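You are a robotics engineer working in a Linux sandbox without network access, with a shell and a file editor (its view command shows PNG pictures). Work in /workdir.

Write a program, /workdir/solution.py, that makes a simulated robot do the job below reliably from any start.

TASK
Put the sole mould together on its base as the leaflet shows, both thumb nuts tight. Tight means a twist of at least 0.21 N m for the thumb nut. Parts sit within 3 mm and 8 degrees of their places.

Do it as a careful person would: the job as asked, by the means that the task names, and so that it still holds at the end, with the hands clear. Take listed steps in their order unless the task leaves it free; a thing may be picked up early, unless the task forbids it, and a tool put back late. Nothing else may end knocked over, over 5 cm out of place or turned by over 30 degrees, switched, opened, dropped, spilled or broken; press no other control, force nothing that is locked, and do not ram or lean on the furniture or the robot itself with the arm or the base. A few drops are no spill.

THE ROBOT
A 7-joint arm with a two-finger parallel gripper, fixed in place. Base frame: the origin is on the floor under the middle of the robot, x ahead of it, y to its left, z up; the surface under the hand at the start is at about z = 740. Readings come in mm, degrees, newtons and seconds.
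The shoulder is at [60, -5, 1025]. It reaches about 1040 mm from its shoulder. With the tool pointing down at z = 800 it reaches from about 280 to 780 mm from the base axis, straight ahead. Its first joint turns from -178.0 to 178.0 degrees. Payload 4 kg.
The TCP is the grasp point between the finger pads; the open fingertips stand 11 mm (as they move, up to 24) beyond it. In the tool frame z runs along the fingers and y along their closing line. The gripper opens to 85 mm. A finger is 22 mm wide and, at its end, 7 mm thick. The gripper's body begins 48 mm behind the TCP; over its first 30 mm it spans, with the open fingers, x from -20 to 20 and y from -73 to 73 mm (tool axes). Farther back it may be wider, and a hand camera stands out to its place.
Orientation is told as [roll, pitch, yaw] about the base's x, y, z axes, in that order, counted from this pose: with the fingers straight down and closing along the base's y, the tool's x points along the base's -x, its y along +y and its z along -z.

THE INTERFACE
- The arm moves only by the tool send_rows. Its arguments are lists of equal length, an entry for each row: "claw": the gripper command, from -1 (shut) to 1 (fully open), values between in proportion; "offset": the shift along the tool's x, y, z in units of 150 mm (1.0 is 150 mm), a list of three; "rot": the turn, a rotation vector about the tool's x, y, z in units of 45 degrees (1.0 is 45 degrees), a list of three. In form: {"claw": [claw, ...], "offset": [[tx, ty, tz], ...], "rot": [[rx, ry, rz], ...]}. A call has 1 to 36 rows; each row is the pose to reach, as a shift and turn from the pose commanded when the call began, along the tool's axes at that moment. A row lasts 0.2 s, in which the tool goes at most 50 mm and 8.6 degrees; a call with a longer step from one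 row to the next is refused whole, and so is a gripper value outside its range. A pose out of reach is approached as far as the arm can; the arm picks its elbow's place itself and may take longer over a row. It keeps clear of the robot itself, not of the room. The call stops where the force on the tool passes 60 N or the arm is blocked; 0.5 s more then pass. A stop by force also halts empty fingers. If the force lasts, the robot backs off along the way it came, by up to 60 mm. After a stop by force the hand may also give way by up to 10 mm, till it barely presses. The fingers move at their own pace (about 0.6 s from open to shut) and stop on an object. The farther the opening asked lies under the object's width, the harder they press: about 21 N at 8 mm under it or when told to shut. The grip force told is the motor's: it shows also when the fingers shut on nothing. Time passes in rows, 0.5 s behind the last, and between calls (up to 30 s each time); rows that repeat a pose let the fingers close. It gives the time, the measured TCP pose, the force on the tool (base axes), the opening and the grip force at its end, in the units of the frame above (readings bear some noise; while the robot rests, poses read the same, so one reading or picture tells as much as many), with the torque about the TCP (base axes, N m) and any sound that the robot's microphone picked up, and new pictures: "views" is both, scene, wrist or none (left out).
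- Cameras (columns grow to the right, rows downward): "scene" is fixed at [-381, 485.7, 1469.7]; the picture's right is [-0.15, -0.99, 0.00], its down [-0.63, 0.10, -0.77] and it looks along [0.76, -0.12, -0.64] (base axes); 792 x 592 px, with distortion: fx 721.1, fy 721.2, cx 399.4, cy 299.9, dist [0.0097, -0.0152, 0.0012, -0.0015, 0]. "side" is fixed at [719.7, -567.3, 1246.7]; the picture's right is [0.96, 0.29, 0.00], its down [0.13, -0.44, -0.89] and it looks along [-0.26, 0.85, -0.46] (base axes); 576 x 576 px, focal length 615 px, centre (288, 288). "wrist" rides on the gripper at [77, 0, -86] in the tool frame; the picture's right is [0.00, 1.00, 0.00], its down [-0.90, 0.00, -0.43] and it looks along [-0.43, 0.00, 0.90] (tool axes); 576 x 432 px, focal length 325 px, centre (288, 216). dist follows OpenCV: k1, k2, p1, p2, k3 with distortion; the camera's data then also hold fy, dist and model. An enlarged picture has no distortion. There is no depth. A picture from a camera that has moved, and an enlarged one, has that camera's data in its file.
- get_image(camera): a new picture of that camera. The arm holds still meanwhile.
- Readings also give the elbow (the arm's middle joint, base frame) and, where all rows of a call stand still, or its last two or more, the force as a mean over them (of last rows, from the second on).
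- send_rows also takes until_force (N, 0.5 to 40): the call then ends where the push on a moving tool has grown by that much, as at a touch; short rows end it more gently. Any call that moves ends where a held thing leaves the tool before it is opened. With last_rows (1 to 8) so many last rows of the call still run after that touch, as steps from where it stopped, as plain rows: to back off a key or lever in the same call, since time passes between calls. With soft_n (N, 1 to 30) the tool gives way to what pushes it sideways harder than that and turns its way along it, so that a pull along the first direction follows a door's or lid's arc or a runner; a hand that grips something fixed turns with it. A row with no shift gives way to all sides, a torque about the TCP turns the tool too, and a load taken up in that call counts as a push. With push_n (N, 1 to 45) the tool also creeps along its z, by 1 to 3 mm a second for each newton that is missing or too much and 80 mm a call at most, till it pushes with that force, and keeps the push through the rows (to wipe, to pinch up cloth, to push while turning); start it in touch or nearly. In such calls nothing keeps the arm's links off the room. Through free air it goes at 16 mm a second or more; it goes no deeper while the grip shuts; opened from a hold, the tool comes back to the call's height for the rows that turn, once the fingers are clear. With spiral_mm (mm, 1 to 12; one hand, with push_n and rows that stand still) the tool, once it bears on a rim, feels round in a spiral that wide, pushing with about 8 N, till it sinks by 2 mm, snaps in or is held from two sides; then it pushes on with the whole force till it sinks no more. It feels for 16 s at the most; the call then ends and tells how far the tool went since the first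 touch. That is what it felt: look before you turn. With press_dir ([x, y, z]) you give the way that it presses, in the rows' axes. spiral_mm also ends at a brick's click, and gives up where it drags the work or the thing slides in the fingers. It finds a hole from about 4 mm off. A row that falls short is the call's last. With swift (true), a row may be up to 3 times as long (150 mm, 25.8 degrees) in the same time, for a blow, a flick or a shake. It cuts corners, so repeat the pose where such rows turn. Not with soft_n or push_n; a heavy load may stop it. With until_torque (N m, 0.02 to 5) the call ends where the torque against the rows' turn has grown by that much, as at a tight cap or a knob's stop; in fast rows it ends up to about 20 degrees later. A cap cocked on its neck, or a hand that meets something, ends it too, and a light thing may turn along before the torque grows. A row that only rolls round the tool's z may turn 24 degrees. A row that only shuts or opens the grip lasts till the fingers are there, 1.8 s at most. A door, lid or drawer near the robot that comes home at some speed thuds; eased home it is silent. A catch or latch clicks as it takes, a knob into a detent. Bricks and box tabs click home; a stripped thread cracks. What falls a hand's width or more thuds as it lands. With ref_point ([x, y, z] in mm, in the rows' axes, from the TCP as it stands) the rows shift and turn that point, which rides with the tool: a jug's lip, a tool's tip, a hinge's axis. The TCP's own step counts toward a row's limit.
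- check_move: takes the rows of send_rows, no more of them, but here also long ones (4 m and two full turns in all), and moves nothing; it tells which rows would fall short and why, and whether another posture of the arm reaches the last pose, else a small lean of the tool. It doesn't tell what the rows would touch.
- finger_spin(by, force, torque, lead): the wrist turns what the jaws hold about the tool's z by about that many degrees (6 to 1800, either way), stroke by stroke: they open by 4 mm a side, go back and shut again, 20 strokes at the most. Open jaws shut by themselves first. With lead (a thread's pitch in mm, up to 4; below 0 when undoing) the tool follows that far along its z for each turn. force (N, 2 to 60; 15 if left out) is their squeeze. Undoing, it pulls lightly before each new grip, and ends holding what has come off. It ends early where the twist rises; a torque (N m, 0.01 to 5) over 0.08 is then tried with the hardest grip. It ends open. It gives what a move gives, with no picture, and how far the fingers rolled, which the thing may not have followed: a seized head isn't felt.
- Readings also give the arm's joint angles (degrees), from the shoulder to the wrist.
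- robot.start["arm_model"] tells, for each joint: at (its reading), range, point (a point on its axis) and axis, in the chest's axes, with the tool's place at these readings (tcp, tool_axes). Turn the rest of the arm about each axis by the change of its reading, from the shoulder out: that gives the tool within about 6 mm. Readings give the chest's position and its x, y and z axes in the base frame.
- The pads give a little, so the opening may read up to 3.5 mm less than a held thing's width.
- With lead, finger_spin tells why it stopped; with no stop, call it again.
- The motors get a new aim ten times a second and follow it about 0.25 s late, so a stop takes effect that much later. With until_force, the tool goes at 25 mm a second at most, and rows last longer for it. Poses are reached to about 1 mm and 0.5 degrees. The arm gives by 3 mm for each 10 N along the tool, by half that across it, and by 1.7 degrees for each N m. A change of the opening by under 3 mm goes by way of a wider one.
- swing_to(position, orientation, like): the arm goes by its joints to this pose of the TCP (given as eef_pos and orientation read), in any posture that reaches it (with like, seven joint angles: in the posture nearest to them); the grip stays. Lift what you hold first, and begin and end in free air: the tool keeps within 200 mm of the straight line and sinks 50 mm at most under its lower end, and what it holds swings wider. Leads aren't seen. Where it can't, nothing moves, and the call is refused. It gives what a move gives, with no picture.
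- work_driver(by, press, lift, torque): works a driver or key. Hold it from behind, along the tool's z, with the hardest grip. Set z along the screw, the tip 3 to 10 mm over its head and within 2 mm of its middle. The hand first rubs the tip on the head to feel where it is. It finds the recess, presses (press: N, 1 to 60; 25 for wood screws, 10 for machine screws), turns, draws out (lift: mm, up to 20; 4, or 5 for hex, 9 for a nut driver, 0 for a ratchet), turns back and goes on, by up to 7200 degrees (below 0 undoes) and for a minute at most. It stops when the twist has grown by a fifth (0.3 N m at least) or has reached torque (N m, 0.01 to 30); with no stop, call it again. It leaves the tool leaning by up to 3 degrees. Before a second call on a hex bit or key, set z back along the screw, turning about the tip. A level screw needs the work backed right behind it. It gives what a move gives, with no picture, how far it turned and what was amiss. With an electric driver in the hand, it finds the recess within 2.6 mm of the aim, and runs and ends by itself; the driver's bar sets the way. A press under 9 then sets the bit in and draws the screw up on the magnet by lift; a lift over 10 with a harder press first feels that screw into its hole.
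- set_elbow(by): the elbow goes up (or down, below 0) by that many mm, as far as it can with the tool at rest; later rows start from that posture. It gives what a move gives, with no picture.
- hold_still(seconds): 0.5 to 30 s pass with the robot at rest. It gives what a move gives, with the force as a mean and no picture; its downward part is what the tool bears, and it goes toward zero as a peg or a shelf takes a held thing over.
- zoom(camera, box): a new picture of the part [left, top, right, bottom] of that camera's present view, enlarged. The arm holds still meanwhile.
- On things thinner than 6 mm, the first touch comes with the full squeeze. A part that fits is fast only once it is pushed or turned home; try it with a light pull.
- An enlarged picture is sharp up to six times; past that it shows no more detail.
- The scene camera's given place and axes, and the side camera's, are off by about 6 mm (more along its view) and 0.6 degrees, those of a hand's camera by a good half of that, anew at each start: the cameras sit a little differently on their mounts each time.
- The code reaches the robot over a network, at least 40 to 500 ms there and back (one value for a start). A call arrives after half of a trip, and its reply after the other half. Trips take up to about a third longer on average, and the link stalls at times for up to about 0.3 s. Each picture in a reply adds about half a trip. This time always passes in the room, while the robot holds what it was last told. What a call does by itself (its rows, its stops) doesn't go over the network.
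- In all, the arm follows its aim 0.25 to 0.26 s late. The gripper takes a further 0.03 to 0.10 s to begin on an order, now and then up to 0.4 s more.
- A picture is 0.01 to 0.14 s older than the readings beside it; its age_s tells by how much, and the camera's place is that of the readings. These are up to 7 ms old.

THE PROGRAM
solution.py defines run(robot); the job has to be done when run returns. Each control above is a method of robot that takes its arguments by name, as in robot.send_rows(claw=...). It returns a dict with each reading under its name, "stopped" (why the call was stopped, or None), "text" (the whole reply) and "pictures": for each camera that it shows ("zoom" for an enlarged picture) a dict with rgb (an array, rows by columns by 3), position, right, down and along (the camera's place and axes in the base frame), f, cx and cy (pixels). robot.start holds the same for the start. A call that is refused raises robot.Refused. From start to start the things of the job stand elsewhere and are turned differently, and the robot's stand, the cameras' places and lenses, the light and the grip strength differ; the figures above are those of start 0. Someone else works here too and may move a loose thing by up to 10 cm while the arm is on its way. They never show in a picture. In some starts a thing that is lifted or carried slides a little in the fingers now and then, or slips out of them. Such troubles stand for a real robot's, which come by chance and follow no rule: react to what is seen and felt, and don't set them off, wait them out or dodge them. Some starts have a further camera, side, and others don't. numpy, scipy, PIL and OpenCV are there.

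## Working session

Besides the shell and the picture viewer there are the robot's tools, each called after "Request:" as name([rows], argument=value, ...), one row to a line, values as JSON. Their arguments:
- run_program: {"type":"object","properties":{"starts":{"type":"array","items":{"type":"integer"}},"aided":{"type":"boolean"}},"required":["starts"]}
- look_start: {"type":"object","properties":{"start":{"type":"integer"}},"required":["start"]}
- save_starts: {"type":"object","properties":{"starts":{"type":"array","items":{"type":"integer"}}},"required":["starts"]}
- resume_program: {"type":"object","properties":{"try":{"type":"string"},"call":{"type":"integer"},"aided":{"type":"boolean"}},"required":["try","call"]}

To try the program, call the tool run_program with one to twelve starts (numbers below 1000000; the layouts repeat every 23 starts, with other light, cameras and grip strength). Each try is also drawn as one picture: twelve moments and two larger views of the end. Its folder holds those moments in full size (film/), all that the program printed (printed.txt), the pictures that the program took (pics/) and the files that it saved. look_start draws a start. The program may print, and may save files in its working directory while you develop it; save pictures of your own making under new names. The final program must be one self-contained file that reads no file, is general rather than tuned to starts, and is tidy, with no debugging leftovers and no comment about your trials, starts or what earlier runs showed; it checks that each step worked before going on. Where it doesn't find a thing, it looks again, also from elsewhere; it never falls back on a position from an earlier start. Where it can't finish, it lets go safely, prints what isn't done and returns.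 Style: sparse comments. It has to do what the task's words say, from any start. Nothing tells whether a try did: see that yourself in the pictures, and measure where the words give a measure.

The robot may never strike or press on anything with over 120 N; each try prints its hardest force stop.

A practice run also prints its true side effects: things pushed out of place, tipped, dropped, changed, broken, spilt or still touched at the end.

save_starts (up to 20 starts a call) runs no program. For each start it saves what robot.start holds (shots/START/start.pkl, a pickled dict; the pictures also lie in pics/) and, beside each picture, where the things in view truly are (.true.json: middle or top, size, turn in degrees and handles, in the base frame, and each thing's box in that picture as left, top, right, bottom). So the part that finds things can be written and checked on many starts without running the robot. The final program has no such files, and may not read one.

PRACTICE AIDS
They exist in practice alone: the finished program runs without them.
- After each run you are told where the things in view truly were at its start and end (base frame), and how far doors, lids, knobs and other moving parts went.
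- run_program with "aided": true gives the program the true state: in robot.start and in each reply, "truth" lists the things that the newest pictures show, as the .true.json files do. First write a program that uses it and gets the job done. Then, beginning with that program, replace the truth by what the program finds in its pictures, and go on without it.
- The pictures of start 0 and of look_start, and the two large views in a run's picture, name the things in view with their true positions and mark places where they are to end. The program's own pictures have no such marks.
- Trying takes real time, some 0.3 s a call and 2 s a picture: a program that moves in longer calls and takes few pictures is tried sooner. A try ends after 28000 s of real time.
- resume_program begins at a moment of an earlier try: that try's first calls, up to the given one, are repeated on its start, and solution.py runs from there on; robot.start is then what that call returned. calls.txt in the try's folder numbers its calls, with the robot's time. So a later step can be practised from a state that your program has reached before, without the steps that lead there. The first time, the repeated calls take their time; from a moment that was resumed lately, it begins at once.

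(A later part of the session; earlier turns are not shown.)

View /workdir/tmp/s.png

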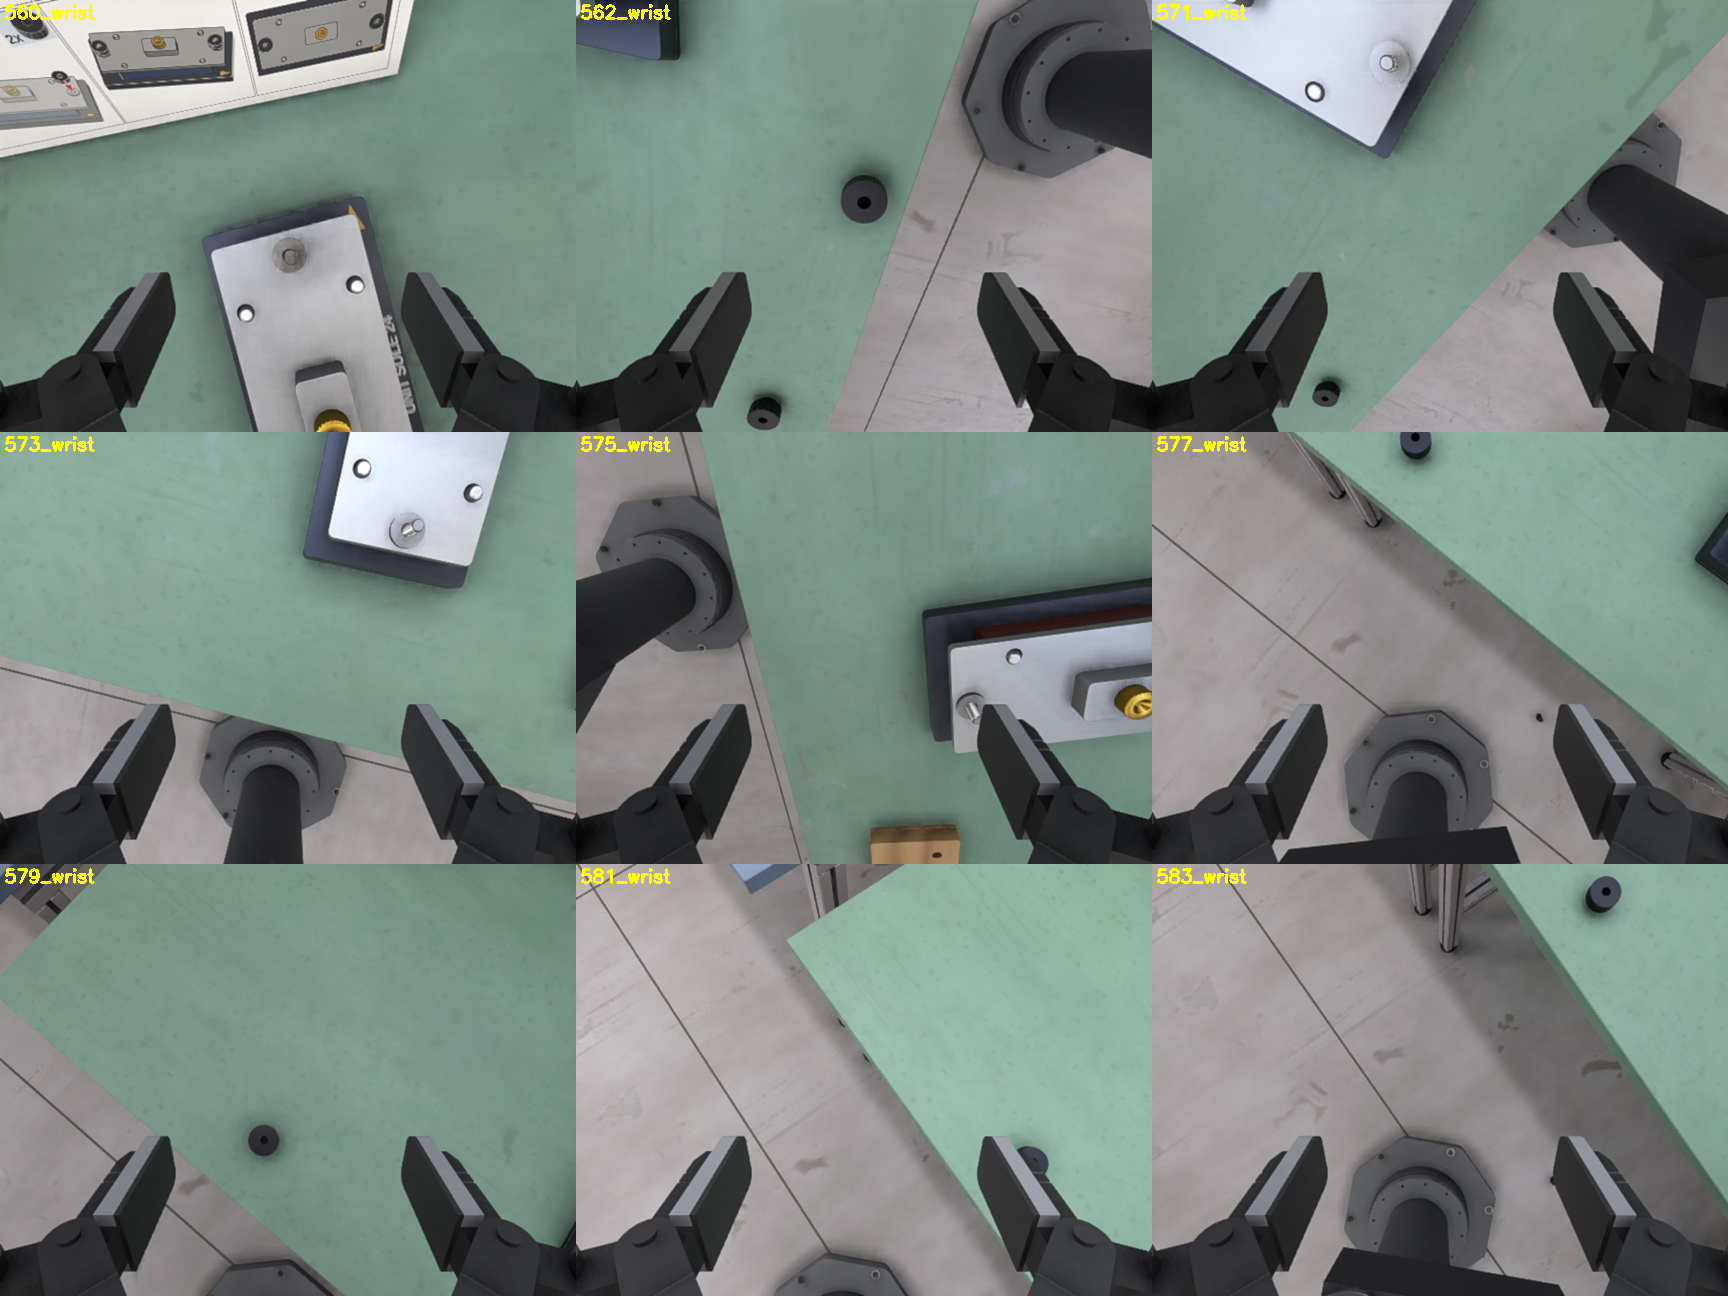

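```bash
cd /workdir && cmp solution.py dev/clean_v2.py && echo same && python3 -m py_compile solution.py && wc -l solution.py && grep -nE "open\(|np\.load|pickle|truth|imwrite|\.save\(" solution.py; ls -d */ | tail -20
```

```text
same
1841 solution.py
__pycache__/
dev/
pics/
runs/
shots/
start0/
tmp/
```

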